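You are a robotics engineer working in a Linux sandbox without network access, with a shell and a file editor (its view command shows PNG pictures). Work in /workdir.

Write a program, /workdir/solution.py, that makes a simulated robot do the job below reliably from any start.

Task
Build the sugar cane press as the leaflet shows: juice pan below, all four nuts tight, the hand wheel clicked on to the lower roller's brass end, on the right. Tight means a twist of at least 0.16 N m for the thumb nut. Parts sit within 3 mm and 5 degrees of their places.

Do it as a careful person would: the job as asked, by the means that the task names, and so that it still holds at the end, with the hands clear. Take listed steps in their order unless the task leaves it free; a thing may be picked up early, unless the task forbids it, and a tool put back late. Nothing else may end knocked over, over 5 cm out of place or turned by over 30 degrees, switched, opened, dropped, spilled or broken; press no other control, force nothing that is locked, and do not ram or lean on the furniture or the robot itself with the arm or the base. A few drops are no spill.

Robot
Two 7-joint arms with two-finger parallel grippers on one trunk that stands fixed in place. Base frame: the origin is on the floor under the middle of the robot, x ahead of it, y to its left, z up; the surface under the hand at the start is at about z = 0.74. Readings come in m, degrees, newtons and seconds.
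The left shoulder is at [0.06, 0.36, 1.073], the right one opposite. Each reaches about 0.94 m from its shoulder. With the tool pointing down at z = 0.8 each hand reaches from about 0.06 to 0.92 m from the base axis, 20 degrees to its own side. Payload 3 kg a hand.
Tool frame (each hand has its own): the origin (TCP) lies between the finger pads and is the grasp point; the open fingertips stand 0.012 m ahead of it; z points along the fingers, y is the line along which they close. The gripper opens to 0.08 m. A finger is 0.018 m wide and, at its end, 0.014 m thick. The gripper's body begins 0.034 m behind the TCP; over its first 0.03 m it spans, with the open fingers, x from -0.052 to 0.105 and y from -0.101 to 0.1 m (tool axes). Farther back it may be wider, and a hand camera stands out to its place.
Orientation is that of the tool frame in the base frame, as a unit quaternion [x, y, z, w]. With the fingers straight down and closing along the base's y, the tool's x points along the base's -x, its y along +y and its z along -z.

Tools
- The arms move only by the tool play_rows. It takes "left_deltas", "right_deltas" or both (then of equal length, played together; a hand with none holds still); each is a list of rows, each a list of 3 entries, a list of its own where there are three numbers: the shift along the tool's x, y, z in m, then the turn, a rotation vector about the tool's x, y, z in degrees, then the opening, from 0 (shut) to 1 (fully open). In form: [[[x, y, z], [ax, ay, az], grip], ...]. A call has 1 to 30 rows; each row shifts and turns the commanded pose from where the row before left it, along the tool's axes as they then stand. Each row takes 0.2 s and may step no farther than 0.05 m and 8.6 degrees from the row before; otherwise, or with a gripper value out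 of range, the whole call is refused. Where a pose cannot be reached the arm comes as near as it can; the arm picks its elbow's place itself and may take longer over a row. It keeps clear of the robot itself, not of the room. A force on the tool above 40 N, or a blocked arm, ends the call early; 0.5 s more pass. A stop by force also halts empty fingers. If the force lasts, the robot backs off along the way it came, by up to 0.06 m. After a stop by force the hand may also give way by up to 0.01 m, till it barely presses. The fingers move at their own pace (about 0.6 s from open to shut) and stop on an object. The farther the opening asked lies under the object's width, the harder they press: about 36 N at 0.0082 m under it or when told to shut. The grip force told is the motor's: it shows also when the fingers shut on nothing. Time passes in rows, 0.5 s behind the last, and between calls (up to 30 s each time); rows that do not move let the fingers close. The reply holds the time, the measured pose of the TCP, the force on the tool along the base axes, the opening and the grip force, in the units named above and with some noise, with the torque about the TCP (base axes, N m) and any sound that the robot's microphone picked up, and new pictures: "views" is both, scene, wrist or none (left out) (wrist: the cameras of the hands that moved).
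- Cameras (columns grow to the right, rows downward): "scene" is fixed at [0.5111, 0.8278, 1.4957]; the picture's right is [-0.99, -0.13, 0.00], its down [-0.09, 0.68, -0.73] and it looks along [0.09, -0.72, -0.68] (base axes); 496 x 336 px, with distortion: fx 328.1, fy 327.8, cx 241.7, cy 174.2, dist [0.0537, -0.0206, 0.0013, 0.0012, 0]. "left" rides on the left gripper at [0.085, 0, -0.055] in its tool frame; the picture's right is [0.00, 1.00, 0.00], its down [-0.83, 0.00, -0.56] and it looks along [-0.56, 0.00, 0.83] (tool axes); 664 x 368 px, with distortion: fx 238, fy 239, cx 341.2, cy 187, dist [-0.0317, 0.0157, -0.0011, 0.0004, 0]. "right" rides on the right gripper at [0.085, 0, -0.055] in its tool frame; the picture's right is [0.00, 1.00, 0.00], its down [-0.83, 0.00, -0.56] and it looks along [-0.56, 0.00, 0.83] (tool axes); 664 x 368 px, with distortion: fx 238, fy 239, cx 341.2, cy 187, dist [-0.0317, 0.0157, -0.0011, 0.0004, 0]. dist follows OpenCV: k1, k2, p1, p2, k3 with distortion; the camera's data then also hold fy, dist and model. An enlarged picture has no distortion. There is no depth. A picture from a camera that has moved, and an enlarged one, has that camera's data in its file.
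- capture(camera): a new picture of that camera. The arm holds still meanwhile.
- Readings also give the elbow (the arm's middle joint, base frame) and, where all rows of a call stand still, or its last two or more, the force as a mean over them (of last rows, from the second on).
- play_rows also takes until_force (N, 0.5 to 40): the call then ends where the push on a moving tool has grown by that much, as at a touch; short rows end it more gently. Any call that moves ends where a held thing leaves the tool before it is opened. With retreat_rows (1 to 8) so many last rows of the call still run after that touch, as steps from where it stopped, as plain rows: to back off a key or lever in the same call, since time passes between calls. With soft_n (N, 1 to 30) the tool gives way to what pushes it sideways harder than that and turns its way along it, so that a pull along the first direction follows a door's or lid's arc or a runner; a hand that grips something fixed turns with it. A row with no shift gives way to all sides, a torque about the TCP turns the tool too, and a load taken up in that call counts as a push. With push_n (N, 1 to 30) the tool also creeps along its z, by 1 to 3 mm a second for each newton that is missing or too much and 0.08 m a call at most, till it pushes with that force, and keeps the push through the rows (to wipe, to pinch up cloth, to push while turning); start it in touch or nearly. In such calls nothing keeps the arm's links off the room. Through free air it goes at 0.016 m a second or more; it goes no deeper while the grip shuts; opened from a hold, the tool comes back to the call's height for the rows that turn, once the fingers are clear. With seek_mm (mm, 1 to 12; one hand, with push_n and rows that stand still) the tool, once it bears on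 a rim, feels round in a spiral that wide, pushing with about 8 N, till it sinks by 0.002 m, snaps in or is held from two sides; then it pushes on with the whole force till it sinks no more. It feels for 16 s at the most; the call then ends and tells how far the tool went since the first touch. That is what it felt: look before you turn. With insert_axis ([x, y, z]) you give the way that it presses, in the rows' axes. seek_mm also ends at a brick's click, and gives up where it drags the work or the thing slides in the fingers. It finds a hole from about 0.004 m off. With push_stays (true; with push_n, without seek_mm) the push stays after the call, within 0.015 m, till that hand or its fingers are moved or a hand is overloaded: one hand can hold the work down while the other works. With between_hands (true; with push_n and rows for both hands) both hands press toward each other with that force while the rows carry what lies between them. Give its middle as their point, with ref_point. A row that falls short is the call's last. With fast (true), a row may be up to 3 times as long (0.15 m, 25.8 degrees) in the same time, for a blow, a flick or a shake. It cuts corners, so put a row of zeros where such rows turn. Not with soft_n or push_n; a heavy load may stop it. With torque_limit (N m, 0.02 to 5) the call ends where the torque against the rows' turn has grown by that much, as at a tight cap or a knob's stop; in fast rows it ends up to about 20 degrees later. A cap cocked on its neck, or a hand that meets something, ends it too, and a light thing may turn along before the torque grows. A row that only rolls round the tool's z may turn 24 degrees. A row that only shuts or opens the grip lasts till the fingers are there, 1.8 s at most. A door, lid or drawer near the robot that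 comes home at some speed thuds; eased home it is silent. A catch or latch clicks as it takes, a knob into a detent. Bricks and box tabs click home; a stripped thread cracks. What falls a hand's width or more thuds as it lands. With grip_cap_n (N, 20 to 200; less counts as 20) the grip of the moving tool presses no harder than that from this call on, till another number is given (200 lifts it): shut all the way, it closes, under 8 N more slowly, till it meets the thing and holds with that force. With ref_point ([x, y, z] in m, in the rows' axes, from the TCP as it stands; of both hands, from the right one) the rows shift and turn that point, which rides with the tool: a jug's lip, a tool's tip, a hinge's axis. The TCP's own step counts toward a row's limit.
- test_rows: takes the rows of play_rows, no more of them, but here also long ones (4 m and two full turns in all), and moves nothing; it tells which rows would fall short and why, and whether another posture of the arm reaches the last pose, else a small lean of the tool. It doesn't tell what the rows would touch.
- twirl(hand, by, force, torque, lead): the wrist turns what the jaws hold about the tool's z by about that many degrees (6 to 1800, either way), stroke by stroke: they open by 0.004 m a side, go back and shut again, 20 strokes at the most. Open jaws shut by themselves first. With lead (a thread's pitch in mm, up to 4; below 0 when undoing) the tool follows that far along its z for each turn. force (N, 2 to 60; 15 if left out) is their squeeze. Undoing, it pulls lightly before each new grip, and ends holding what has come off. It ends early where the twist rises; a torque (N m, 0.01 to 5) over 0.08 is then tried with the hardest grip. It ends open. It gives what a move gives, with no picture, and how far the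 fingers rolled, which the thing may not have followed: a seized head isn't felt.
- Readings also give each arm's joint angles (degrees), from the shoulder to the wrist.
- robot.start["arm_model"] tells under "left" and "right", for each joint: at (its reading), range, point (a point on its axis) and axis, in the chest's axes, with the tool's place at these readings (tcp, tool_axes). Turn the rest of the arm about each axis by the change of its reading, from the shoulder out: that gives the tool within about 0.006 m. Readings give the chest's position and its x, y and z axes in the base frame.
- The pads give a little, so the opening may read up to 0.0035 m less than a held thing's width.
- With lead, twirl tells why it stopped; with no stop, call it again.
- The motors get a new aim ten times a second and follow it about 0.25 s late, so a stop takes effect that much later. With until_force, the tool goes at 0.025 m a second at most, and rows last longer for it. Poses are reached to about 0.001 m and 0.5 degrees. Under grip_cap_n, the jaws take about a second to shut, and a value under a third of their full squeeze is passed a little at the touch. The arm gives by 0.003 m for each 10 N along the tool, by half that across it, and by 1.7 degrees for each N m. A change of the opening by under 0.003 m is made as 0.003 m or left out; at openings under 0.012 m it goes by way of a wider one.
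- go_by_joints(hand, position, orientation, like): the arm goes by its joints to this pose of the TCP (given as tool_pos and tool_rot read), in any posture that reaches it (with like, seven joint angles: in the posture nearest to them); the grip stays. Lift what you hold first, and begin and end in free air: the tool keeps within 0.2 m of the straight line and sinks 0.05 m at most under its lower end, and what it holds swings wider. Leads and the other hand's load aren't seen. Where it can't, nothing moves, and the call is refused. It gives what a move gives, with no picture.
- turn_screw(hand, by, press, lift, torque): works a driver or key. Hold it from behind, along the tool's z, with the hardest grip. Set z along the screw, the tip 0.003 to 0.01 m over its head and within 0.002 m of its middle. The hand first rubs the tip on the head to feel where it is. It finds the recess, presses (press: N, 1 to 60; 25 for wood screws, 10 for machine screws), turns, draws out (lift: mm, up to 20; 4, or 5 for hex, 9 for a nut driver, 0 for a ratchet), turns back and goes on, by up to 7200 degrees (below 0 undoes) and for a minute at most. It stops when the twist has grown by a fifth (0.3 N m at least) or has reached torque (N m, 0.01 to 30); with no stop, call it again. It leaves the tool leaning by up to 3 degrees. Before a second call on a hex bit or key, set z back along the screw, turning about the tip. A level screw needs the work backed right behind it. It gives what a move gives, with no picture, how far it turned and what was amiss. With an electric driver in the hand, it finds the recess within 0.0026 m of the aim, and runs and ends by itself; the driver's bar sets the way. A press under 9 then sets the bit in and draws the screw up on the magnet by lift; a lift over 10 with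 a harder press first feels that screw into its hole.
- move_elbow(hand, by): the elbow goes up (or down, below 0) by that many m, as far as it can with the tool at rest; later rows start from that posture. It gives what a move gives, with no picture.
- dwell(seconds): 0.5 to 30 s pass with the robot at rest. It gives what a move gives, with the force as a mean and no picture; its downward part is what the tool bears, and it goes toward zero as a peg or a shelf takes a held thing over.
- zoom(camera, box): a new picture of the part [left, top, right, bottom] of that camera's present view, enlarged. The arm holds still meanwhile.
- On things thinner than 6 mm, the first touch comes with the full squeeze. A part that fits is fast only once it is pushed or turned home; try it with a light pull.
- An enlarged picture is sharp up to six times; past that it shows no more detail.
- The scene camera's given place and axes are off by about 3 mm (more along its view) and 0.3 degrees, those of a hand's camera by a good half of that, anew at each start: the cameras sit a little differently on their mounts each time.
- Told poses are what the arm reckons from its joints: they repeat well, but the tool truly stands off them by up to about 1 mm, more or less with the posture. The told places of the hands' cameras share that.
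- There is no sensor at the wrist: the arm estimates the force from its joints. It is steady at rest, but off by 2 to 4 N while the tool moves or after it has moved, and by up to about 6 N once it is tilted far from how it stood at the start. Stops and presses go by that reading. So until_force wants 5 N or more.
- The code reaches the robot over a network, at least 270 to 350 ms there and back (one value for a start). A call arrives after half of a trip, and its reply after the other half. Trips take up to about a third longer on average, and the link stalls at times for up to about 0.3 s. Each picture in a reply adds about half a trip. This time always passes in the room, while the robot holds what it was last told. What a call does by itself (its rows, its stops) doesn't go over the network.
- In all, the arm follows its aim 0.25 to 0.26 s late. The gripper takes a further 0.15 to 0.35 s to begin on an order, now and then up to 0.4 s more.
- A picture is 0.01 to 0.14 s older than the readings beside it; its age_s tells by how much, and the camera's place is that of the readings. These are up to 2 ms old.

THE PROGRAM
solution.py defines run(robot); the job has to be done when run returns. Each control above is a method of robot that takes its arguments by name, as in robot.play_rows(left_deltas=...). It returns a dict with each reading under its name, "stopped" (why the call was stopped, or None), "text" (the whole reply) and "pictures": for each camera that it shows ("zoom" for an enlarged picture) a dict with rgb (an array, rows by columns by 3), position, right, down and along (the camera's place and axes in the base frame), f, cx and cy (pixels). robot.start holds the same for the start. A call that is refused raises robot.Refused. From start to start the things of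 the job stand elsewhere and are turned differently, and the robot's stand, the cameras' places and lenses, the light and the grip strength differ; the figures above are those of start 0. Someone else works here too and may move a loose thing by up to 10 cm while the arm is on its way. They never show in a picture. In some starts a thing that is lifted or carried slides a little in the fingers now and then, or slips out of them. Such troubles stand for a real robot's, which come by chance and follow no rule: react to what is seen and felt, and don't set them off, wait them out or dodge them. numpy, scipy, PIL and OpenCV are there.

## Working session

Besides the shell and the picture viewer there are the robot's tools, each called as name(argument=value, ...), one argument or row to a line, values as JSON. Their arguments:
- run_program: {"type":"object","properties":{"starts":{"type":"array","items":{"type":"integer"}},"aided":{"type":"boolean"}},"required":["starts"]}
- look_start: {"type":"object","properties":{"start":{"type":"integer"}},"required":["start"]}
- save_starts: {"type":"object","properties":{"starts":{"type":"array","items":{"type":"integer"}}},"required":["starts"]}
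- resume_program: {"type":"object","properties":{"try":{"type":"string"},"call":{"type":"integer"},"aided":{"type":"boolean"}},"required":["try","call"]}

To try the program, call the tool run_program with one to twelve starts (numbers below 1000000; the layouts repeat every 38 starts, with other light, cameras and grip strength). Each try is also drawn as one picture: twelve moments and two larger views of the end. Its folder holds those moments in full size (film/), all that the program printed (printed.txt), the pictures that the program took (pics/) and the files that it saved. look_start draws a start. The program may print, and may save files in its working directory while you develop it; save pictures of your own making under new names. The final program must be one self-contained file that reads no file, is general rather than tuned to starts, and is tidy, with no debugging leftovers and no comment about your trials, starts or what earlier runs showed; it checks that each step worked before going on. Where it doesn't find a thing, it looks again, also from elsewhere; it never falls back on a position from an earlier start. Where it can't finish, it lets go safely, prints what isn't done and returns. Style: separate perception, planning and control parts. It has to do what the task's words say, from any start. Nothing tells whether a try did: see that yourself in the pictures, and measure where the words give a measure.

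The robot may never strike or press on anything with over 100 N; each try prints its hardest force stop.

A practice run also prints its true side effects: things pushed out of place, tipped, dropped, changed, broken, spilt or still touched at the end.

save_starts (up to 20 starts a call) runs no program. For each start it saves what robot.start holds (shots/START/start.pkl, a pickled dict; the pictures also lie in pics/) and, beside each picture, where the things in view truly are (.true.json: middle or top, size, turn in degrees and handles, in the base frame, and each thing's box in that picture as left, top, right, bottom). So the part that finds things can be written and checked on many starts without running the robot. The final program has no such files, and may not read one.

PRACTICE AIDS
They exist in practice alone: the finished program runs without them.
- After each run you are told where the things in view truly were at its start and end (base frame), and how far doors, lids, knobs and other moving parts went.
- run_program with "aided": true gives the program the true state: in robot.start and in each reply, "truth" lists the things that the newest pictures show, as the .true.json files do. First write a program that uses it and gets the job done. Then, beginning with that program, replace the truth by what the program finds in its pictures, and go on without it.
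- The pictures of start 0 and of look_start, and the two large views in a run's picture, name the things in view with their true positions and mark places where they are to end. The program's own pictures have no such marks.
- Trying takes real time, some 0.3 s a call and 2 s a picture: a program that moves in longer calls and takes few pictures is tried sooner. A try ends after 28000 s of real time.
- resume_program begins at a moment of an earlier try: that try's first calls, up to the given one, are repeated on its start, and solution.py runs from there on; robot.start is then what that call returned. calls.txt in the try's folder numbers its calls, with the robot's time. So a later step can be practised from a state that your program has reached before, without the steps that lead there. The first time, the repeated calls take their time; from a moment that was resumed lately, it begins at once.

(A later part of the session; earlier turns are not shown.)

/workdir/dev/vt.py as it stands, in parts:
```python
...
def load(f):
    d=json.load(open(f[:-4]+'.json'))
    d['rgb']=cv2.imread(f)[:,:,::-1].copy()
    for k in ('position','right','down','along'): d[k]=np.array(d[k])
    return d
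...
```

```bash
cd /workdir; cat dev/hooks.py dev/build.sh dev/full.sh dev/resume.sh dev/ev.sh dev/lg.sh dev/pic.py dev/all.sh dev/t_plan2.py; ls dev; ls runs | tail -30; df -h /workdir | tail -1
```

```text
# ======================= DEV HOOKS =======================
import pickle, base64, time, copy, traceback
np.set_printoptions(precision=4, suppress=True, linewidth=200)
def P6(pose): return f"{np.round(pose[:3,3]*1e3,1)}mm {np.round(rotation_vector(pose),2)}deg"
def draw(view, solids, pose, name):
    im = view.rgb.copy()
    for V, *_ in solids:
        h = cv2.convexHull(np.clip(view.project(carry(pose, V))[0], -2e4, 2e4).astype(np.float32))
        cv2.polylines(im, [np.round(h * 16).astype(np.int32)], True, (255, 0, 255), 1, cv2.LINE_AA, 4)
    cv2.imwrite(name + '.jpg', im[..., ::-1])
_vi = View.__init__
def _view_init(self, picture, *a):
    _vi(self, picture, *a); self.rgb = picture['rgb']; self.args = a; self.n = Spy.n
View.__init__ = _view_init
class Spy:
    n = 0
    def __init__(s, robot): s.robot = robot; s.start = robot.start; s.log = open('log.txt', 'a'); s.truth = {}; s.last = None
    def __getattr__(s, name):
        f = getattr(s.robot, name)
        def call(**k):
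            r = f(**k); s.last = r if name != 'test_rows' else s.last
            Spy.n += 1
            if name in ('test_rows', 'zoom', 'capture') and 'short' not in r['text']: return r
            h = 'left' if ('left_deltas' in k or 'left' in (k.get('hand'), k.get('camera'))) else 'right'
            opts = {a: b for a, b in k.items() if 'deltas' not in a}
            extra = {a: b for a, b in r.items() if not a.startswith(('left_', 'right_', 'chest')) and a not in ('text', 'pictures', 'truth', 'clock', 'stopped') and 'joints allow' not in a}
            print(Spy.n, r.get('clock'), name, h, len(k.get(h + '_deltas', [])), opts, r.get(h + '_tool_pos'), 'F', r.get(h + '_force'), 'M', r.get(h + '_moment'), 'w', r.get(h + '_grip_width'), r.get(h + '_grip_force'),
                  'J', r.get(h + '_joint angles'), r.get('stopped') or '', extra or '', file=s.log, flush=True)
            return r
        return call
KINDS = {k.name: k for k in LOOSE_KINDS}
def dump(job, name):
    st = dict(frame=job.scene.frame, wall=job.scene.wall, fixed=[np.float32(f) for f in job.scene.fixed], ground=np.float32(job.scene.ground), busy=job.busy, leaflet=job.leaflet, n=Spy.n,
              things=[(t.kind.name, t.pose, t.sureness, t.seated) for t in job.scene.things], stands={k.name: np.float32(b) for k, b in job.scene.stands.items()}, arms=job.planner.arms and {s: a.__dict__ for s, a in job.planner.arms.items()},
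              hands={s: {**{k: v for k, v in h.__dict__.items() if k not in ('robot', 'arm', 'load', 'lens')}, 'lens': {k: v for k, v in h.lens.items() if k != 'rgb'},
                         'load': h.load and (h.load.kind.name, h.load.pose)} for s, h in job.hands.items()})
    pickle.dump(st, open(f'state_{Spy.n:03d}_{name}.pkl', 'wb'))
def revive(robot, st):
    job = Job.__new__(Job); job.scene = sc = Scene(); arms = {}
    for s, d in st['arms'].items(): arms[s] = Arm.__new__(Arm); arms[s].__dict__.update(d)
    sc.frame, sc.wall, sc.fixed, sc.ground = st['frame'], st['wall'], [np.float64(f) for f in st['fixed']], np.float64(st['ground'])
    sc.things = [Thing(KINDS[k], *a) for k, *a in st['things']]; sc.stands = {KINDS[k]: np.float64(b) for k, b in st['stands'].items()}
    job.planner = Planner(arms, sc); job.busy, job.leaflet = st['busy'], st['leaflet']; job.hands = {}; Spy.n = st['n']
    for s, d in st['hands'].items():
        h = job.hands[s] = Hand.__new__(Hand); h.__dict__.update(d); h.robot, h.arm = robot, arms[s]; h.sounds = ''
        h.lens = {**d['lens'], 'rgb': np.zeros((368, 664, 3), np.uint8)}
        h.load = d['load'] and Load(KINDS[d['load'][0]], d['load'][1])
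    return job
def say(*a): print(Spy.n, *a); print('#', *a, file=open('log.txt', 'a'))
def note(*a): print('#', Spy.n, *a, file=open('log.txt', 'a'))
def wrapm(cls, name, after=None, before=None):
    f = getattr(cls, name) if isinstance(cls, type) else cls[name]
    def g(*a, **k):
        b = before(*a, **k) if before else None
        r = f(*a, **k)
        if after: after(r, b, *a, **k)
        return r
    if isinstance(cls, type): setattr(cls, name, g)
    else: cls[name] = g
LAST = {}
def watch(job):
    def after_fit(r, b, views, solids, *a, **k): LAST['fit'] = (views, solids, r)
    wrapm(globals(), 'fit', after_fit)
    def after_sight(r, b, job, hand):
        v, solids, res = LAST['fit']; draw(v[0], solids[-3:] if hand.load.kind is WHEEL else solids, res.pose, f'held_{Spy.n:03d}'); old = hand.load.pose
        d = placed(r @ inverse(old), r[:3, 3] - old[:3, 3]); here = (hand.pose @ old)[:3, 3]
        T = sorted(tr(hand.robot.last, hand.load.kind.name), key=lambda t: np.linalg.norm(t[0] - here))[:1]
        pickle.dump(dict(kind=hand.load.kind.name, load=old, pose=hand.pose, truth=T, args=v[0].args, told=v[0].told), open(f'held_{Spy.n:03d}.pkl', 'wb'))
        note('held', hand.load.kind.name, P6(d), {k: round(x, 2) for k, x in res.agreement.items()}, hand.width, 'true', [(np.round((t[0] - here) @ hand.pose[:3, :3] * 1e3, 1).tolist(), t[1], t[2]) for t in T])
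    wrapm(Job, 'sight_load', after_sight)
    def after_cal(r, b, job, hand): note('cal', hand.side, P6(hand.correction), P6(hand.frame), LAST['fit'][2].agreement)
    wrapm(Job, 'calibrate', after_cal)
    def after_survey(r, b, job):
        note('survey', [(t.kind.name[:3], *np.round(t.position[:2], 3).tolist(), round(float(t.sureness), 2)) for t in job.scene.things], 'leaflet', job.leaflet is not None and P6(job.leaflet)); dump(job, 'survey')
    wrapm(Job, 'survey', after_survey)
    wrapm(Job, 'install', lambda r, b, job, kind, seat: (note('installed', r, kind.name, 'cpu', round(time.process_time()), 'true', tr(job.hands['left'].robot.last, kind.name, (job.scene.frame @ seat)[:3, 3]), (job.scene.frame @ seat)[:3, 3]), dump(job, kind.name[:3])))
    def before_recover(job):
        h = job.hands[job.busy]; note('RECOVER', traceback.format_exc().strip().splitlines()[-1][19:]); dump(job, 'trouble'); return h.load and h.load.kind.name
    def after_recover(r, name, job):
        if name and 'truth' in job.hands['left'].robot.start:
            h = job.hands[job.busy]; note('NOW', name, tr(h.robot.capture(camera='scene'), name), tr(h.robot.capture(camera=h.side), name))
    wrapm(Job, 'recover', after_recover, before_recover)
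    wrapm(Job, 'take', before=lambda job, t: note('take', t.side, t.thing.kind.name, t.thing.position, 'to', t.put.part[:3, 3], round(t.take.cost, 1), round(t.put.cost, 1)))
    wrapm(Job, 'lower', lambda r, b, job, hand, tool, *a: note('lowered', hand.load.kind.name, np.round((hand.pose - tool)[:3, 3] * 1e3, 1)))
def tr(r, name='thumb nut', near=None):
    return [(t['centre'], t['yaw'], t['tilt']) for t in r.get('truth', []) if t['name'] == name and (near is None or np.linalg.norm(np.subtract(t['centre'], near)) < 0.04)]
def extra(r): return {a: str(b)[:75] for a, b in r.items() if not a.startswith(('left_', 'right_', 'chest', 'stopped in')) and 'joints allow' not in a and a not in ('text', 'pictures', 'truth') and b is not None}
def state(hand, tag, ref=None):
    say(tag, 'pos', np.round((hand.pose[:3, 3] - (0 if ref is None else ref)) * 1e3, 1), 'F', hand.force, 'M', hand.robot.last.get(hand.side + '_moment'), 'w', hand.width, 'J7', hand.joints[6], extra(hand.robot.last))
#!/bin/bash
# build.sh [extra dev file]: src -> solution.py
cd /workdir; cat src/[a-z]_*.py > dev/lib.py; cat src/[a-z]_*.py "$@" > solution.py
#!/bin/bash
cd /workdir; cat dev/hooks.py dev/full.py > /tmp/y.py; dev/build.sh /tmp/y.py; python -c "import solution"
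#!/bin/bash
# resume.sh state.pkl  < body of run(robot) using job, robot
cd /workdir
{ cat dev/hooks.py; python - "$1" <<'PY'
import sys,base64,zlib
print("import zlib\nSTATE="+repr(base64.b64encode(zlib.compress(open(sys.argv[1],'rb').read())).decode()))
print("def run(robot):\n    robot=Spy(robot); job=revive(robot,pickle.loads(zlib.decompress(base64.b64decode(STATE)))); watch(job)\n    L,R=job.hands['left'],job.hands['right']")
PY
sed 's/^/    /'; } > /tmp/y.py
dev/build.sh /tmp/y.py; python -c "import solution"; ls -la solution.py
#!/bin/bash
# ev.sh RUNPREFIX [starts]: trouble events
cd /workdir/runs; p=$1; shift
for d in $(if [ $# -gt 0 ]; then for s in "$@"; do echo ${p}_start$s; done; else ls -d ${p}_start*; fi); do echo "== $d"; grep -h '^#' $d/log.txt | awk '/ take /{t=$4" "$5" "$6} /RECOVER|NOW/{print $0, (/RECOVER/? "<"t">":"")}' | sed -E 's/ hand did not get through: stopped in row/ row/; s/\([a-z]+ hand\): //; s/; the commanded pose is now the measured one//; s/^# //; s/RECOVER //; s/\(the readings are from after the stop\)//; s/\.0,/,/g' | cut -c1-${W:-190}; done
#!/bin/bash
# lg.sh run from [to]: compact log
sed -E "s/stopped in row ([0-9]+) \([a-z]+ hand\): the force on the tool changed by as much as was asked.*/TOUCH row \1/; s/play_rows //; s/\{\} //; s/'until_force'/uf/; s/ M \[[^]]*\]//; s/ J \[[^]]*\]//" /workdir/runs/$1/log.txt | awk -v a=$2 -v b=${3:-99999} '{n=($1=="#")?$2:$1} n+0>=a && n+0<=b' | cut -c1-${W:-200}
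# pic.py RUN cols scale call... (or file names) -> /tmp/m.png
import sys,re,glob,os,subprocess
def table(R):
    z=[int(re.match(r'\d+',l).group()) for l in open(f'{R}/calls.txt') if re.match(r'\d+',l) and l.split()[-1]=='zoom']
    p=sorted(glob.glob(f'{R}/pics/*_zoom.png'),key=lambda f:int(os.path.basename(f).split('_')[0]))
    return dict(zip(z[len(z)-len(p):],p))
if __name__=='__main__':
    R='/workdir/runs/'+sys.argv[1]; T=table(R)
    if len(sys.argv)<3: print(list(T)); sys.exit()
    fs=[T[min(T,key=lambda n:abs(n-int(a)))] if a.isdigit() else f'{R}/{a}' for a in sys.argv[4:]]
    if os.path.exists('/tmp/m.png'): os.remove('/tmp/m.png')
    subprocess.run(['python','/workdir/dev/mont.py','/tmp/m.png',sys.argv[2],sys.argv[3],*fs])
#!/bin/bash
# all.sh script [layouts]
export OMP_NUM_THREADS=1; s=$1; shift; l=(${@:-$(seq 0 37)}); a=(); b=(); for i in "${!l[@]}"; do if ((i%2)); then a+=(${l[i]}); else b+=(${l[i]}); fi; done
(python $s ${a[@]} > /tmp/p0.txt 2>&1 & python $s ${b[@]} > /tmp/p1.txt 2>&1; wait); cat /tmp/p0.txt /tmp/p1.txt
from t_plan import *
def setup(s):
    o=L[s]; sc=Scene(); fr=sc.frame=placed(np.eye(4),o['frame'][:3,3]*(1,1,0)+Z*TABLE); sc.things=things_of(o); chest=shift(*o['start']['chest position'])
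    arms={h:Arm(o['model'][h],chest) for h in ('left','right')}
    leaf=o['leaflet'] if o['leaflet'] is not None else shift(fr[0,3]+0.2,fr[1,3]+0.04,TABLE)
    sc.fixed=[carry_balls(fr,FRAME.balls),carry_balls(leaf,LEAFLET.balls)]; sc.note_stands()
    sc.wall=leaf[0,3]+0.19
    sc.ground=fr[:3,3]+np.array([(x,y,0) for x in np.arange(-0.24,0.17,GROUND_STEP) for y in np.arange(-0.36,0.58,GROUND_STEP)])
    return sc,Planner(arms,sc)
def tag(m):
    if isinstance(m,Drag): return f'[{m.thing.kind.name[:3]}~{m.press.side[0]}{np.linalg.norm(m.step)*100:.0f}]'
    return f'[{m.thing.kind.name[:3]}>{m.take.side[0]}{angle_between(Z,m.put.part[:3,2]):.0f}]'
def apply(m): m.thing.pose=moved(m.thing.pose,m.step) if isinstance(m,Drag) else settled(m.thing.kind,m.put.part)
def solve(sc,P,k,seat,side=None):
    line=''
    for i in range(6):
        m=P.next_move(k,seat,side)
        if not m or getattr(m,'to_seat',0): return m,line
        line+=tag(m); apply(m)
    return None,line
if __name__=='__main__':
  for s in map(int,sys.argv[1:]) if sys.argv[1:] else L:
    sc,P=setup(s); line=f'{s:2d} '; t0=time.time(); side=None
    for k,H in HANDLING.items():
        for seat in H.seats:
            m,l=solve(sc,P,k,seat,side); line+=l
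            if m is None: t=sc.loose(k)[0]; line+=f'{k.name[:3].upper()}:---- '
            else: t=m.thing; side=m.take.side; line+=f'{k.name[:2]}{side[0]}{m.cost:.0f} ' if l or m.cost>5.5 else '.'
            t.pose=sc.frame@seat; t.seated=True
    print(line,round(time.time()-t0),flush=True)
all.sh
build.sh
cal_frame.py
cal_parts.py
colstat.py
dt.py
eng0.py
ev.sh
full.py
full.sh
hooks.py
lastpics.py
layouts.pkl
layouts.py
lg.sh
lib.py
mk.sh
mon.sh
mont.py
pic.py
probe_lib.py
resume.sh
st.py
t_calwheel.py
t_det.py
t_diag.py
t_lens.py
t_plan.py
t_plan2.py
t_plan3.py
t_wheel.py
t_why.py
top.py
vt.py
022_start0
023_start0
024_start0
025_start0
026_start0
027_start38
027_start41
027_start45
027_start47
027_start52
027_start59
028_start41
028_start45
028_start47
028_start52
029_start52
030_start101
030_start103
030_start105
030_start107
030_start111
030_start112
030_start45
030_start81
030_start91
030_start92
030_start95
030_start99
031_start107
032_start107
/dev/vda        252G  2.3G   79G   3% /
```

```bash
cd /workdir; cat dev/full.py dev/t_plan.py dev/st.py dev/t_det.py dev/top.py| cut -c1-220; W=170 dev/lg.sh 030_start107 40 110
```

```text
_run = run
def run(robot):
    watch(None); _run(Spy(robot))
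from dt import *
import pickle
L=pickle.load(open('/workdir/dev/layouts.pkl','rb'))
KN={k.name:k for k in LOOSE_KINDS}
def things_of(o):
    out=[]
    for t in o['truth']:
        k=KN.get(t['name'])
        if k is None: continue
        yaw=t['yaw']
        if k in BEARINGS or k is PAN: yaw+=90
        if k in ROLLERS: yaw=wrap(yaw+180)
        if k is WHEEL: yaw-=90
        p=placed(turn(Z,yaw),t['centre'])
        if k is DRIVE_ROLLER: p=p@shift(y=0.013)
        out.append(Thing(k,p))
    return out
if __name__=='__main__':
  for s in map(int,sys.argv[1:]) if sys.argv[1:] else L:
    o=L[s]; fr=o['frame']; things=things_of(o); chest=shift(*o['start']['chest position'])
    arms={h:Arm(o['model'][h],chest) for h in ('left','right')}
    leaf=shift(fr[0,3]+0.135+(0.06 if s==34 else 0.03),fr[1,3]+0.04,TABLE)
    fixed=[carry_balls(fr,FRAME.balls),carry_balls(leaf,LEAFLET.balls)]+[carry_balls(t.pose,STANDS[t.kind]) for t in things if t.kind in STANDS]
    line=f'{s:2d} '; t0=time.time()
    for k,H in HANDLING.items():
        for seat in H.seats:
            best=None
            for t in things:
                if t.kind is not k or t.seated: continue
                room=Room(np.vstack(fixed+[u.balls() for u in things if u is not t]),leaf[0,3]+0.19)
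                for h,arm in arms.items():
                    for g in H.grips:
                        a=stances(arm,room,H,t.pose,g,H.width+JAW_ROOM,Z*HOVER)
                        b=a and stances(arm,room,H,moved(fr@seat,Z*0.012*(k is BOTTOM)),g,H.width+RELEASE_ROOM,H.entry)
                        if b and (best is None or a[0].cost+b[0].cost<best[0]): best=(a[0].cost+b[0].cost,h,t)
            if best is None:
                t=next(t for t in things if t.kind is k and not t.seated); line+=f'{k.name[:3].upper()}:---- '
            else: t=best[2]; line+=f'{k.name[:3]}:{best[1][0]}{best[0]:.1f} '
            t.pose=fr@seat; t.seated=True
    print(line,round(time.time()-t0))
from dt import *
import lib, pickle
src=open('/workdir/dev/hooks.py').read()
exec(src[src.index('class Spy'):src.index('def say')])
def load(f): return revive(None,pickle.load(open('/workdir/runs/'+f,'rb')))
def follow_why(arm, room, joints, poses, opening, margin, load=None):
    for i,pose in enumerate(poses):
        g=room.hand_gap(pose, opening)
        if g < margin: return f'hand {i}/{len(poses)} {g:.4f}'
        if load and room.load_gap(pose, load) < margin: return f'load {i}/{len(poses)}'
    for i,pose in enumerate(poses):
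        p = arm.reach(pose, joints)
        if p is None: return f'reach {i}/{len(poses)} {joints.round()}'
        if np.abs(p.joints - joints).max() > 20: return f'jump {i}/{len(poses)} {joints.round()} {p.joints.round()}'
        if room.wrist_gap(p) < margin: return f'wrist {i}/{len(poses)}'
        joints = p.joints
    return 'ok'
from dt import *
ims=[]
for run in sorted(glob.glob('/workdir/runs/008_*')):
    s=int(run.split('start')[1]); T=truth_of(s); V=[]; P=[vt.load(f) for f in sorted(glob.glob(run+'/pics/*zoom.png'))[:4]]
    V=[View(p,np.eye(4),table_tone(p['rgb']),0.08) for p in P]
    t0=time.time(); F=[f for v in V for f in search(v,[FRAME])]; fr=max(F,key=lambda f:f[2]); print(s,'frame',fr[1][:3,3],[round(f[2],2) for f in F],round(time.time()-t0,1))
    L=locate_leaflet(V,fr[1]); print(' leaflet',None if L is None else (L[:3,3],rotation_vector(L)[2].round(1)))
    seen={}
    for v,p in zip(V,P):
        im=p['rgb'].copy()
        if L is not None: v.hide(carry(L,LEAFLET.solids[0][0]),0.004); draw(v,LEAFLET.solids,L,im,(0,255,255))
        t0=time.time()
        for k,pose,sc in search(v,LOOSE_KINDS):
            draw(v,k.solids,pose,im); c=pose[:3,3]-(pose[:3,1]*0.013 if k is DRIVE_ROLLER else 0)
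            t=min([t for t in T if t['name']==k.name],key=lambda t:np.linalg.norm(c-t['centre'])); e=np.linalg.norm((c-t['centre'])[:2])
            if e>0.006: print('  BAD',k.name,c,round(sc,2),round(e*1e3))
            else: seen.setdefault((k.name,tuple(t['centre'])),[]).append(round(sc,2))
        ims.append(im)
    print('  t',round(time.time()-t0,1),' '.join(f"{t['name'][:3]}{seen.get((t['name'],tuple(t['centre'])),'MISSING')}".replace(' ','') for t in T if t['name'] in [k.name for k in LOOSE_KINDS]))
save(ims[1::2][:9])
from t_plan2 import *
COL={'juice pan':(160,160,160),'bottom bearing':(255,255,255),'spacer bearing':(60,90,255),'clamp bearing':(0,0,0),'thumb nut':(255,200,0),'hand wheel':(255,0,0),'drive roller':(200,120,0),'plain roller':(0,200,200)}
def top(sc,label='',k=420):
    im=np.full((int(0.66*k),int(1.1*k),3),(150,120,90),np.uint8); f=sc.frame[:3,3]
    def px(p): return int((0.62-(p[1]-f[1]))*k),int((0.36-(p[0]-f[0]))*k)
    for i,b in enumerate(sc.fixed+list(sc.stands.values())):
        for p in b: cv2.circle(im,px(p),1,(0,130,0) if i==0 else (220,200,220),-1)
    for t in sc.things:
        for p in t.balls(): cv2.circle(im,px(p),1,COL[t.kind.name],-1)
    for sy in (0.36,-0.36): cv2.circle(im,px((0.06,sy)),int(0.80*k),(255,255,0),1)
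    cv2.putText(im,label,(5,20),0,0.6,(255,255,255),1); return im
if __name__=='__main__':
    save([top(setup(s)[0],f"{s} {L[s]['frame'][:2,3].round(2)} {L[s]['leaflet'] is not None}") for s in map(int,sys.argv[1:])],3)
42 77.0 right 9 [0.6042, -0.2897, 1.064] F [1.3, -0.2, -1.7] w 0.0801 0.0  
# 43 survey [('thu', 0.571, -0.266, 0.85), ('han', 0.787, -0.139, 0.85), ('thu', 0.571, -0.315, 0.81), ('dri', 0.737, 0.276, 0.76), ('thu', 0.526, -0.041, 0.76), ('jui', 
# 43 take right juice pan [ 0.7872 -0.3301  0.755 ] to [0.7081 0.0392 0.7659] 0.2 0.8
45 95.4 right 15 [0.7127, -0.3254, 0.8368] F [0.5, -0.8, 0.4] w 0.0134 0.0  
47 97.1 right 1 [0.713, -0.3255, 0.8068] F [0.1, -0.9, 0.3] w 0.0134 0.0  
48 99.9 right 9 {uf: 7.0} [0.7122, -0.3256, 0.7613] F [0.0, 1.1, -0.2] w 0.0134 0.1  
49 101.2 right 1 [0.7123, -0.3256, 0.7617] F [0.1, 0.7, -0.3] w 0.0028 36.9  
# 50 held juice pan [ 0.4 -0.2 -0.5]mm [0.02 0.01 0.04]deg {'grey': 0.86} 0.0028 true [([-0.8, 0.2, -0.0], 86.0, 0)]
51 103.7 right 4 [0.7123, -0.3254, 0.8364] F [0.2, -0.7, -2.4] w 0.0028 36.8  
53 109.4 right 17 [0.6344, 0.0391, 0.9621] F [0.3, 0.3, -1.3] w 0.0028 37.3  
# 54 held juice pan [1.2 0.1 0.1]mm [-0.11 -0.91  0.02]deg {'grey': 0.3} 0.0028 true [([-0.8, 0.4, 0.6], 90.0, 0)]
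55 113.3 right 7 [0.6344, 0.0386, 0.8352] F [0.8, 0.2, -2.2] w 0.0028 36.9  
56 117.1 right 14 {uf: 7.0} [0.6354, 0.0393, 0.7737] F [0.4, 0.4, -1.2] w 0.0028 37.3 TOUCH row 14
# 56 lowered juice pan [1.4 0.3 1.2]
57 119.1 right 1 [0.6343, 0.0388, 0.7735] F [0.1, 0.8, -1.7] w 0.0095 0.1  
58 121.5 right 7 [0.6347, 0.0394, 0.963] F [0.8, -0.6, -1.9] w 0.0095 0.1  
# 59 installed True juice pan cpu 17 true [([0.708, 0.039, 0.767], 90.0, 0)] [0.7081 0.0392 0.7659]
# 59 take left bottom bearing [0.6507 0.3841 0.751 ] to [ 0.7079 -0.0227  0.82  ] 0.7 2.9
61 127.7 right 18 [0.3885, -0.509, 1.0954] F [0.7, 1.2, -0.3] w 0.0095 0.1  
63 131.3 left 12 [0.6521, 0.3773, 0.8329] F [1.2, -1.5, -1.4] w 0.0314 0.1  
65 133.2 left 2 [0.6495, 0.3764, 0.8025] F [1.2, -1.4, 0.8] w 0.0314 0.1  
66 136.2 left 10 {uf: 7.0} [0.6498, 0.3758, 0.7582] F [-0.8, -0.7, 0.6] w 0.0314 0.1  
67 137.7 left 1 [0.6496, 0.3759, 0.7581] F [-0.7, -0.7, 0.5] w 0.0196 37.3  
# 68 held bottom bearing [-0.7  0.5 -0.3]mm [ 0.03 -0.37 -0.01]deg {'hole': 1.0, 'white': 1.0} 0.0196 true [([-0.1, -0.0, 0.0], 5.0, 0)]
69 140.1 left 4 [0.6496, 0.3761, 0.8326] F [0.7, -0.5, -1.1] w 0.0196 37.2  
71 145.6 left 16 [0.7165, -0.021, 0.9623] F [-1.3, -1.7, 0.1] w 0.0196 36.9  
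# 72 held bottom bearing [-0.9 -0.2 -0.3]mm [-0.15 -0.48 -0.07]deg {'hole': 1.0, 'white': 0.48} 0.0196 true [([0.3, 0.0, 0.1], 90.0, 0)]
73 148.7 left 3 [0.7148, -0.0228, 0.9495] F [-1.4, -0.5, 0.6] w 0.0196 36.4  
74 152.4 left 14 {uf: 7.0} [0.7148, -0.0226, 0.882] F [-0.3, -1.4, -0.2] w 0.0196 36.8  
# 74 lowered bottom bearing [ 0.9 -0.1 55.8]
75 153.9 left 1 [0.7149, -0.0226, 0.8823] F [-0.4, -1.3, 0.0] w 0.0266 0.0  
76 155.8 left 5 [0.7136, -0.0224, 1.0174] F [0.7, 0.2, 0.5] w 0.0266 0.1  
# 77 installed True bottom bearing cpu 18 true [([0.707, -0.022, 0.821], 90.0, 0)] [ 0.7079 -0.0227  0.82  ]
# 77 take left bottom bearing [0.4992 0.4319 0.751 ] to [0.7081 0.1013 0.8198] 0.9 2.9
79 161.3 left 15 [0.4971, 0.4246, 0.8324] F [0.2, -1.7, -0.8] w 0.0316 0.0  
81 163.0 left 1 [0.4967, 0.4242, 0.8025] F [-1.4, -0.2, 0.6] w 0.0316 0.0  
82 165.9 left 10 {uf: 7.0} [0.4971, 0.4242, 0.7577] F [1.4, 0.3, 0.3] w 0.0316 0.0  
83 167.4 left 1 [0.4969, 0.4241, 0.7572] F [1.0, 0.3, 0.2] w 0.0196 37.3  
# 84 held bottom bearing [-0.7  0.3 -0.4]mm [ 0.12 -0.43  0.09]deg {'hole': 1.0, 'white': 1.0} 0.0196 true [([-0.4, 0.0, 0.1], -17.0, 0)]
85 169.9 left 4 [0.4963, 0.4242, 0.8316] F [1.5, -0.9, 0.2] w 0.0196 36.7  
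87 173.7 left 12 [0.7003, 0.1016, 0.9612] F [0.8, -0.2, 0.0] w 0.0196 37.1  
# 88 held bottom bearing [-0.2  0.8  0.1]mm [ 0.19 -0.34  0.13]deg {'hole': 1.0, 'white': 0.88} 0.0196 true [([-0.7, 0.6, 1.2], -90.0, 0)]
89 175.9 left 3 [0.6996, 0.1022, 0.9493] F [0.7, -0.6, 0.4] w 0.0196 37.2  
90 179.2 left 12 {uf: 7.0} [0.6997, 0.1014, 0.8901] F [1.1, 0.1, 0.3] w 0.0196 37.2  
# 90 lowered bottom bearing [-0.4 -0.8 64.5]
91 180.7 left 1 [0.6996, 0.1016, 0.8899] F [1.1, 0.4, 0.2] w 0.0266 0.0  
92 182.6 left 5 [0.6995, 0.1019, 1.0246] F [0.5, -0.2, 0.1] w 0.0266 0.0  
# 93 installed True bottom bearing cpu 19 true [([0.707, 0.102, 0.821], -91.0, 0)] [0.7081 0.1013 0.8198]
# 93 take left drive roller [0.7369 0.2758 0.77  ] to [0.708  0.0393 0.8309] 1.1 0.8
95 187.4 left 12 [0.7373, 0.2787, 0.8475] F [1.0, -2.6, 2.4] w 0.0557 0.1  
97 189.3 left 2 [0.7345, 0.2784, 0.8178] F [0.5, 0.1, 1.0] w 0.0557 0.0  
98 192.3 left 10 {uf: 7.0} [0.7344, 0.2787, 0.7722] F [-1.6, 0.0, 0.4] w 0.0557 0.1  
99 194.3 left 1 [0.7344, 0.2787, 0.7724] F [-1.6, 0.0, 0.7] w 0.0434 37.1  
# 100 held drive roller [ 0.2  0.2 -9.1]mm [ 0.07 -4.88 -0.17]deg {'grey': 0.55} 0.0434 true [([-11.1, 0.6, -0.0], -180.0, 90)]
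101 196.8 left 4 [0.7349, 0.279, 0.8472] F [1.6, -0.8, -5.1] w 0.0434 37.0  
103 200.1 left 10 [0.7073, 0.0416, 0.9626] F [-0.7, 1.3, -3.9] w 0.0434 37.0  
# 104 held drive roller [ 1.2  0.7 -9.2]mm [-0.01 -0.29 -0.02]deg {'grey': 0.52} 0.0434 true [([-11.0, -0.3, 0.2], -175.0, 90)]
105 202.9 left 6 [0.7079, 0.0416, 0.8615] F [0.1, -1.8, -4.0] w 0.0434 36.7  
106 205.4 left 7 {uf: 7.0} [0.7079, 0.042, 0.8342] F [0.5, -0.7, -4.4] w 0.0434 37.0 TOUCH row 7
# 106 lowered drive roller [0.4 0.  1.3]
107 206.7 left 1 [0.7069, 0.0416, 0.8346] F [1.5, -0.6, 0.5] w 0.0515 0.0  
108 208.7 left 5 [0.7073, 0.042, 0.9632] F [-1.2, -0.5, -0.7] w 0.0515 0.0  
# 109 installed True drive roller cpu 19 true [([0.708, 0.028, 0.832], -180.0, 90)] [0.708  0.0393 0.8309]
# 109 take left spacer bearing [0.5542 0.2856 0.765 ] to [ 0.7078 -0.0227  0.856 ] 0.4 1.9
```

```bash
cd /workdir; dev/ev.sh 030 | cut -c1-210 | head -120
```

```text
== 030_start101
== 030_start103
46  the juice pan is not where it was <right juice pan>
262  the thumb nut does not go on to its stud <left thumb nut>
265 NOW thumb nut [([0.687, -0.122, 0.923], -3, 0), ([0.466, -0.195, 0.748], 8, 0), ([0.687, 0.002, 0.996], 22, 0), ([0.49, -0.386, 0.748], -120, 0)] [([0.687, -0.122, 0.923], -3, 0), ([0.46
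329  the left hand did not get through: it fell short <left thumb nut>
332 NOW thumb nut [([0.687, -0.122, 0.923], -3, 0), ([0.687, 0.002, 0.93], 22, 0), ([0.399, 0.44, 0.748], -21, 0), ([0.49, -0.386, 0.748], -120, 0)] [([0.687, -0.122, 0.923], -3, 0), ([0.687
334  the left row 5 the held thing left the tool <left thumb nut>
338 NOW thumb nut [([0.687, -0.122, 0.923], -3, 0), ([0.687, 0.002, 0.93], -1, 0), ([0.399, 0.44, 0.748], -21, 0), ([0.49, -0.386, 0.748], -120, 0)] [([0.687, -0.122, 0.923], -3, 0), ([0.687
407  the thumb nut does not go on to its stud <right thumb nut>
410 NOW thumb nut [([0.687, -0.122, 0.923], -3, 0), ([0.687, 0.002, 0.93], -37, 0), ([0.399, 0.44, 0.748], -21, 0), ([0.686, -0.002, 1.011], -89, 0)] [([0.687, -0.122, 0.923], -3, 0), ([0.68
472  the left row 1 the force on the tool passed its limit at 40 N  <left thumb nut>
475 NOW thumb nut [([0.687, -0.122, 0.923], -3, 0), ([0.687, 0.002, 0.93], -42, 0), ([0.683, 0.003, 1.007], -67, 0), ([0.39, -0.512, 1.089], -44, 0)] [([0.687, -0.122, 0.923], -3, 0), ([0.68
== 030_start105
53  the right row 5 the held thing left the tool <right juice pan>
57 NOW juice pan [([0.704, -0.342, 0.755], -102, 0)] [([0.704, -0.342, 0.755], -102, 0)] 
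68  the right row 4 the held thing left the tool <right juice pan>
72 NOW juice pan [([0.703, -0.342, 0.755], -101, 0)] [([0.703, -0.342, 0.755], -101, 0)] 
100  the right row 4 the held thing left the tool <right bottom bearing>
104 NOW bottom bearing [([0.469, 0.109, 0.751], -13, 0), ([0.535, 0.074, 0.751], -12, 0)] [([0.469, 0.109, 0.751], -13, 0), ([0.535, 0.074, 0.751], -12, 0)] 
120  the left row 4 the held thing left the tool <left bottom bearing>
124 NOW bottom bearing [([0.469, 0.103, 0.751], -7, 0), ([0.535, 0.074, 0.751], -12, 0)] [([0.469, 0.103, 0.751], -7, 0), ([0.535, 0.074, 0.751], -12, 0)] 
210  the left row 15 the held thing left the tool <left spacer bearing>
214 NOW spacer bearing [([0.425, 0.181, 0.75], 156, 90)] [([0.425, 0.181, 0.75], 156, 90)] 
== 030_start107
== 030_start111
181  the left row 4 the held thing left the tool <left clamp bearing>
185 NOW clamp bearing [([0.656, -0.072, 0.898], 90, 0), ([0.816, 0.186, 0.756], 166, 0)] [([0.656, -0.072, 0.898], 90, 0), ([0.816, 0.186, 0.756], 166, 0)] 
252  the left row 4 the held thing left the tool <left thumb nut>
256 NOW thumb nut [([0.448, -0.089, 0.748], 41, 180), ([0.687, -0.072, 0.923], 77, 0), ([0.687, 0.052, 0.923], 111, 0), ([0.493, -0.424, 0.748], -25, 0)] [([0.448, -0.089, 0.748], 41, 180), 
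278  the thumb nut does not come tight <left thumb nut>
330  the right row 4 the held thing left the tool <right thumb nut>
334 NOW thumb nut [([0.626, -0.072, 0.922], -4, 180), ([0.687, -0.072, 0.923], 77, 0), ([0.687, 0.052, 0.923], 111, 0), ([0.492, -0.422, 0.748], -25, 0)] [([0.626, -0.072, 0.922], -4, 180), 
386  the right row 4 the held thing left the tool <right thumb nut>
390 NOW thumb nut [([0.626, -0.072, 0.922], -4, 180), ([0.498, -0.379, 0.748], -3, 180)] [([0.626, -0.072, 0.922], -4, 180), ([0.498, -0.379, 0.748], -3, 180)] 
461  the thumb nut does not go on to its stud <right thumb nut>
464 NOW thumb nut [([0.627, -0.073, 0.922], -11, 180), ([0.687, -0.072, 0.923], 77, 0), ([0.687, 0.052, 0.923], 111, 0), ([0.62, -0.073, 1.003], 23, 180)] [([0.627, -0.073, 0.922], -11, 180)
== 030_start112
191  the fingers missed the thumb nut <left thumb nut>
264  the thumb nut does not go on to its stud <right thumb nut>
267 NOW thumb nut [([0.688, -0.097, 0.748], -42, 0), ([0.677, 0.028, 0.996], 68, 0), ([0.737, 0.028, 0.923], 101, 0), ([0.737, 0.152, 0.923], -144, 0)] [([0.688, -0.097, 0.748], -42, 0), ([0
338  the thumb nut does not go on to its stud <right thumb nut>
341 NOW thumb nut [([0.677, 0.028, 0.997], -68, 0), ([0.369, -0.459, 0.748], 65, 180), ([0.737, 0.028, 0.923], 101, 0), ([0.737, 0.152, 0.923], -144, 0)] [([0.677, 0.028, 0.997], -68, 0), ([
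347  no free way for the right hand <right thumb nut>
350 NOW thumb nut [([0.608, -0.242, 1.117], 110, 24), ([0.369, -0.459, 0.748], 65, 180), ([0.737, 0.028, 0.923], 101, 0), ([0.737, 0.152, 0.923], -144, 0)] [([0.608, -0.242, 1.117], 110, 24)
356  no free way for the right hand <right thumb nut>
359 NOW thumb nut [([0.608, -0.241, 1.118], 110, 24), ([0.369, -0.459, 0.748], 65, 180), ([0.737, 0.028, 0.923], 101, 0), ([0.737, 0.152, 0.923], -144, 0)] [([0.608, -0.241, 1.118], 110, 24)
365  no free way for the right hand <right thumb nut>
368 NOW thumb nut [([0.609, -0.241, 1.117], 110, 24), ([0.369, -0.459, 0.748], 65, 180), ([0.737, 0.028, 0.923], 101, 0), ([0.737, 0.152, 0.923], -144, 0)] [([0.609, -0.241, 1.117], 110, 24)
374  no free way for the right hand <right thumb nut>
377 NOW thumb nut [([0.608, -0.241, 1.118], 110, 24), ([0.369, -0.459, 0.748], 65, 180), ([0.737, 0.028, 0.923], 101, 0), ([0.737, 0.152, 0.923], -144, 0)] [([0.608, -0.241, 1.118], 110, 24)
383  no free way for the right hand <right thumb nut>
386 NOW thumb nut [([0.608, -0.241, 1.117], 110, 24), ([0.369, -0.459, 0.748], 65, 180), ([0.737, 0.028, 0.923], 101, 0), ([0.737, 0.152, 0.923], -144, 0)] [([0.608, -0.241, 1.117], 110, 24)
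392  no free way for the right hand <right thumb nut>
395 NOW thumb nut [([0.608, -0.241, 1.117], 110, 24), ([0.369, -0.459, 0.748], 65, 180), ([0.737, 0.028, 0.923], 101, 0), ([0.737, 0.152, 0.923], -144, 0)] [([0.608, -0.241, 1.117], 110, 24)
== 030_start45
46  the juice pan is not where it was <right juice pan>
190  the left row 4 the held thing left the tool <left clamp bearing>
194 NOW clamp bearing [([0.474, 0.208, 0.756], -105, 0), ([0.489, 0.096, 0.756], -118, 0)] [([0.474, 0.208, 0.756], -105, 0), ([0.489, 0.096, 0.756], -118, 0)] 
295  the left row 4 the held thing left the tool <left thumb nut>
299 NOW thumb nut [([0.687, 0.078, 0.923], 112, 0), ([0.627, 0.078, 0.923], 130, 0), ([0.687, 0.202, 0.923], -146, 0), ([0.559, -0.269, 0.748], -25, 0)] [([0.687, 0.078, 0.923], 112, 0), ([0
329  the thumb nut does not go on to its stud <left thumb nut>
332 NOW thumb nut [([0.687, 0.078, 0.923], 112, 0), ([0.627, 0.078, 0.923], 130, 0), ([0.687, 0.202, 0.923], -146, 0), ([0.627, 0.202, 0.996], 22, 0)] [([0.687, 0.078, 0.923], 112, 0), ([0.6
== 030_start81
95  no free way for the right hand <right bottom bearing>
97  no free way for the right hand <right bottom bearing>
99  no free way for the right hand <right bottom bearing>
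101  no free way for the right hand <right bottom bearing>
103  no free way for the right hand <right bottom bearing>
105  no free way for the right hand <right bottom bearing>
107  no free way for the right hand <right bottom bearing>
== 030_start91
189  the hand touched something on its way to the clamp bearing <right clamp bearing>
194  the clamp bearing is not where it was <right clamp bearing>
== 030_start92
== 030_start95
165  the fingers missed the clamp bearing <right clamp bearing>
== 030_start99
99  the fingers missed the bottom bearing <left bottom bearing>
295  the thumb nut does not go on to its stud <left thumb nut>
298 NOW thumb nut [([0.637, 0.078, 0.923], 23, 0), ([0.456, -0.132, 0.748], 99, 0), ([0.637, 0.202, 0.923], 24, 0), ([0.577, 0.078, 0.996], 113, 0)] [([0.637, 0.078, 0.923], 23, 0), ([0.456,
304  the left row 8 the held thing left the tool <left thumb nut>
308 NOW thumb nut [([0.637, 0.078, 0.923], 23, 0), ([0.456, -0.132, 0.748], 99, 0), ([0.637, 0.202, 0.923], 24, 0), ([0.816, 0.691, 0.753], -46, 90)] [([0.637, 0.078, 0.923], 23, 0), ([0.456
381  the thumb nut does not go on to its stud <left thumb nut>
384 NOW thumb nut [([0.637, 0.078, 0.923], 23, 0), ([0.577, 0.078, 0.93], 112, 0), ([0.637, 0.202, 0.923], 24, 0), ([0.816, 0.691, 0.753], -46, 90)] [([0.637, 0.078, 0.923], 23, 0), ([0.577,
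386  the left row 4 the force on the tool passed its limit at 40 N  <left thumb nut>
389 NOW thumb nut [([0.637, 0.078, 0.923], 23, 0), ([0.577, 0.078, 0.93], 95, 0), ([0.637, 0.202, 0.923], 24, 0), ([0.816, 0.691, 0.753], -46, 90)] [([0.637, 0.078, 0.923], 23, 0), ([0.577, 
```

```bash
cd /workdir; cat dev/dt.py dev/vt.py | cut -c1-200; W=150 dev/lg.sh 030_start111 268 279; ls runs/030_start111 | head -30; ls runs/030_start111/pics | head; cat runs/030_start111/pics/$(ls runs/030_start111/pics | grep json | sed -n 8p) | head -c 700; python - <<'E'
import json
for t in json.load(open('/workdir/shots/2/pics/000_scene.true.json')): print({k:v for k,v in t.items() if k!='box'}) if t['name'] not in ('thumb nut','bottom bearing','spacer bearing','clamp bearing') else None
E
```

```text
from lib import *
import vt, json, glob, time, sys
np.set_printoptions(precision=4,suppress=True,linewidth=170)
def draw(view,solids,pose,im,col=(255,0,255)):
    for V,*_ in solids:
        uv,d=view.project(carry(pose,V)); h=cv2.convexHull(np.clip(uv,-2e4,2e4).astype(np.float32))
        cv2.polylines(im,[np.round(h*16).astype(np.int32)],True,col,1,cv2.LINE_AA,4)
    return im
def save(ims,cols=3,f='/tmp/m.png'):
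    ims=list(ims); h=max(i.shape[0] for i in ims); w=max(i.shape[1] for i in ims); M=np.zeros(((len(ims)+cols-1)//cols*h,cols*w,3),np.uint8)
    for k,i in enumerate(ims): M[k//cols*h:k//cols*h+i.shape[0],k%cols*w:k%cols*w+i.shape[1]]=i
    cv2.imwrite(f,M[...,::-1])
def truth_of(start):
    T={}
    for c in ('scene','left','right'):
        for t in json.load(open(f'/workdir/shots/{start%38}/pics/000_{c}.true.json'))['things']: T[t['name'],tuple(t['centre'])]=t
    return list(T.values())
def P6(pose): return f"{np.round(pose[:3,3]*1e3,1)}mm {np.round(rotation_vector(pose),2)}deg"
def pics(run): return [vt.load(f) for f in sorted(glob.glob(f'/workdir/runs/{run}/pics/*zoom.png'))]
import numpy as np, cv2, json, glob
def load(f):
    d=json.load(open(f[:-4]+'.json'))
    d['rgb']=cv2.imread(f)[:,:,::-1].copy()
    for k in ('position','right','down','along'): d[k]=np.array(d[k])
    return d
def Rc(c): return np.stack([c['right'],c['down'],c['along']],1)
def K(c): return np.array([[c['f'],0,c['cx']],[0,c.get('fy',c['f']),c['cy']],[0,0,1.]])
def ray(c,uv):
    n=cv2.undistortPoints(np.array(uv,float).reshape(-1,1,2),K(c),np.array(c.get('dist',[0]*5),float)).reshape(-1,2)
    d=np.c_[n,np.ones(len(n))]@Rc(c).T
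    return d/np.linalg.norm(d,axis=1,keepdims=True)
def proj(c,P):
    q=(np.array(P,float).reshape(-1,3)-c['position'])@Rc(c)
    return cv2.projectPoints(q,np.zeros(3),np.zeros(3),K(c),np.array(c.get('dist',[0]*5),float))[0].reshape(-1,2)
def onz(c,uv,z):
    d=ray(c,uv); return c['position']+d*((z-c['position'][2])/d[:,2])[:,None]
def tri(obs):
    A=np.zeros((3,3));b=np.zeros(3)
    for c,uv in obs:
        d=ray(c,uv)[0];M=np.eye(3)-np.outer(d,d);A+=M;b+=M@c['position']
    p=np.linalg.solve(A,b)
    return p,[float(np.round(np.linalg.norm(proj(c,p)[0]-uv),1)) for c,uv in obs]
np.set_printoptions(precision=4,suppress=True,linewidth=160)
269 781.9 left 8 [0.6266, -0.072, 0.9624] F [0.4, -0.7, 0.0] w 0.0266 40.1  
# 270 held thumb nut [ 6.3 -0.  -4.1]mm [ 0.01  6.18 -0.  ]deg {'brass': 0.65, 'hole': 1.0} 0.0266 true [([-1.0, -0.0, 0.5], 56.0, 180)]
271 783.6 left 1 [0.6276, -0.0719, 0.9449] F [0.6, -0.5, 0.2] w 0.0266 39.9  
272 785.5 left 8 {uf: 7.0} [0.6276, -0.0716, 0.9423] F [0.2, -0.2, 0.1] w 0.0266 40.3 TOUCH row 5
273 790.5 left 5 {'push_n': 7, 'seek_mm': 3.0, 'insert_axis': [0.003999980000100001, -0.0019999900000500005, 0.9999900000500002]} [0.6253, -0.0723, 0.
274 856.8 twirl left 0 {'hand': 'left', 'by': 1800, 'force': 15, 'torque': 0.22, 'lead': 1.25} [0.6264, -0.0716, 0.9298] F [0.2, 0.0, -0.2] w 0.0416 0
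275 920.5 twirl left 0 {'hand': 'left', 'by': 1800, 'force': 15, 'torque': 0.22, 'lead': 1.25} [0.6266, -0.0721, 0.9309] F [0.4, -0.6, 0.3] w 0.0406 0
276 983.8 twirl left 0 {'hand': 'left', 'by': 1800, 'force': 15, 'torque': 0.22, 'lead': 1.25} [0.6264, -0.0716, 0.9334] F [0.2, -0.4, 0.3] w 0.0404 0
277 1046.9 twirl left 0 {'hand': 'left', 'by': 1800, 'force': 15, 'torque': 0.22, 'lead': 1.25} [0.6268, -0.072, 0.9337] F [0.7, -0.1, -0.4] w 0.0392 
278 1110.0 twirl left 0 {'hand': 'left', 'by': 1800, 'force': 15, 'torque': 0.22, 'lead': 1.25} [0.6264, -0.0715, 0.9339] F [-0.4, -0.4, 0.2] w 0.0392
# 278 RECOVER  the thumb nut does not come tight
279 1111.4 left 1 [0.6263, -0.0715, 0.9339] F [-0.3, -0.3, 0.2] w 0.0512 0.1  
calls.txt
film
film.png
held_050.jpg
held_050.pkl
held_054.jpg
held_054.pkl
held_068.jpg
held_068.pkl
held_072.jpg
held_072.pkl
held_084.jpg
held_084.pkl
held_088.jpg
held_088.pkl
held_100.jpg
held_100.pkl
held_104.jpg
held_104.pkl
held_116.jpg
held_116.pkl
held_120.jpg
held_120.pkl
held_132.jpg
held_132.pkl
held_136.jpg
held_136.pkl
held_148.jpg
held_148.pkl
held_152.jpg
000_left.json
000_left.png
000_right.json
000_right.png
000_scene.json
000_scene.png
006_zoom.json
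006_zoom.png
010_zoom.json
010_zoom.png
{"position": [0.6903, 0.0905, 1.1471], "right": [-0.0014, -1.0, 0.0017], "down": [-0.9844, 0.0017, 0.1758], "along": [-0.1758, -0.0015, -0.9844], "f": 237.2, "cx": 340.7, "cy": 187.6, "age_s": 0.034}Traceback (most recent call last):
  File "<stdin>", line 2, in <module>
TypeError: string indices must be integers, not 'str'
```

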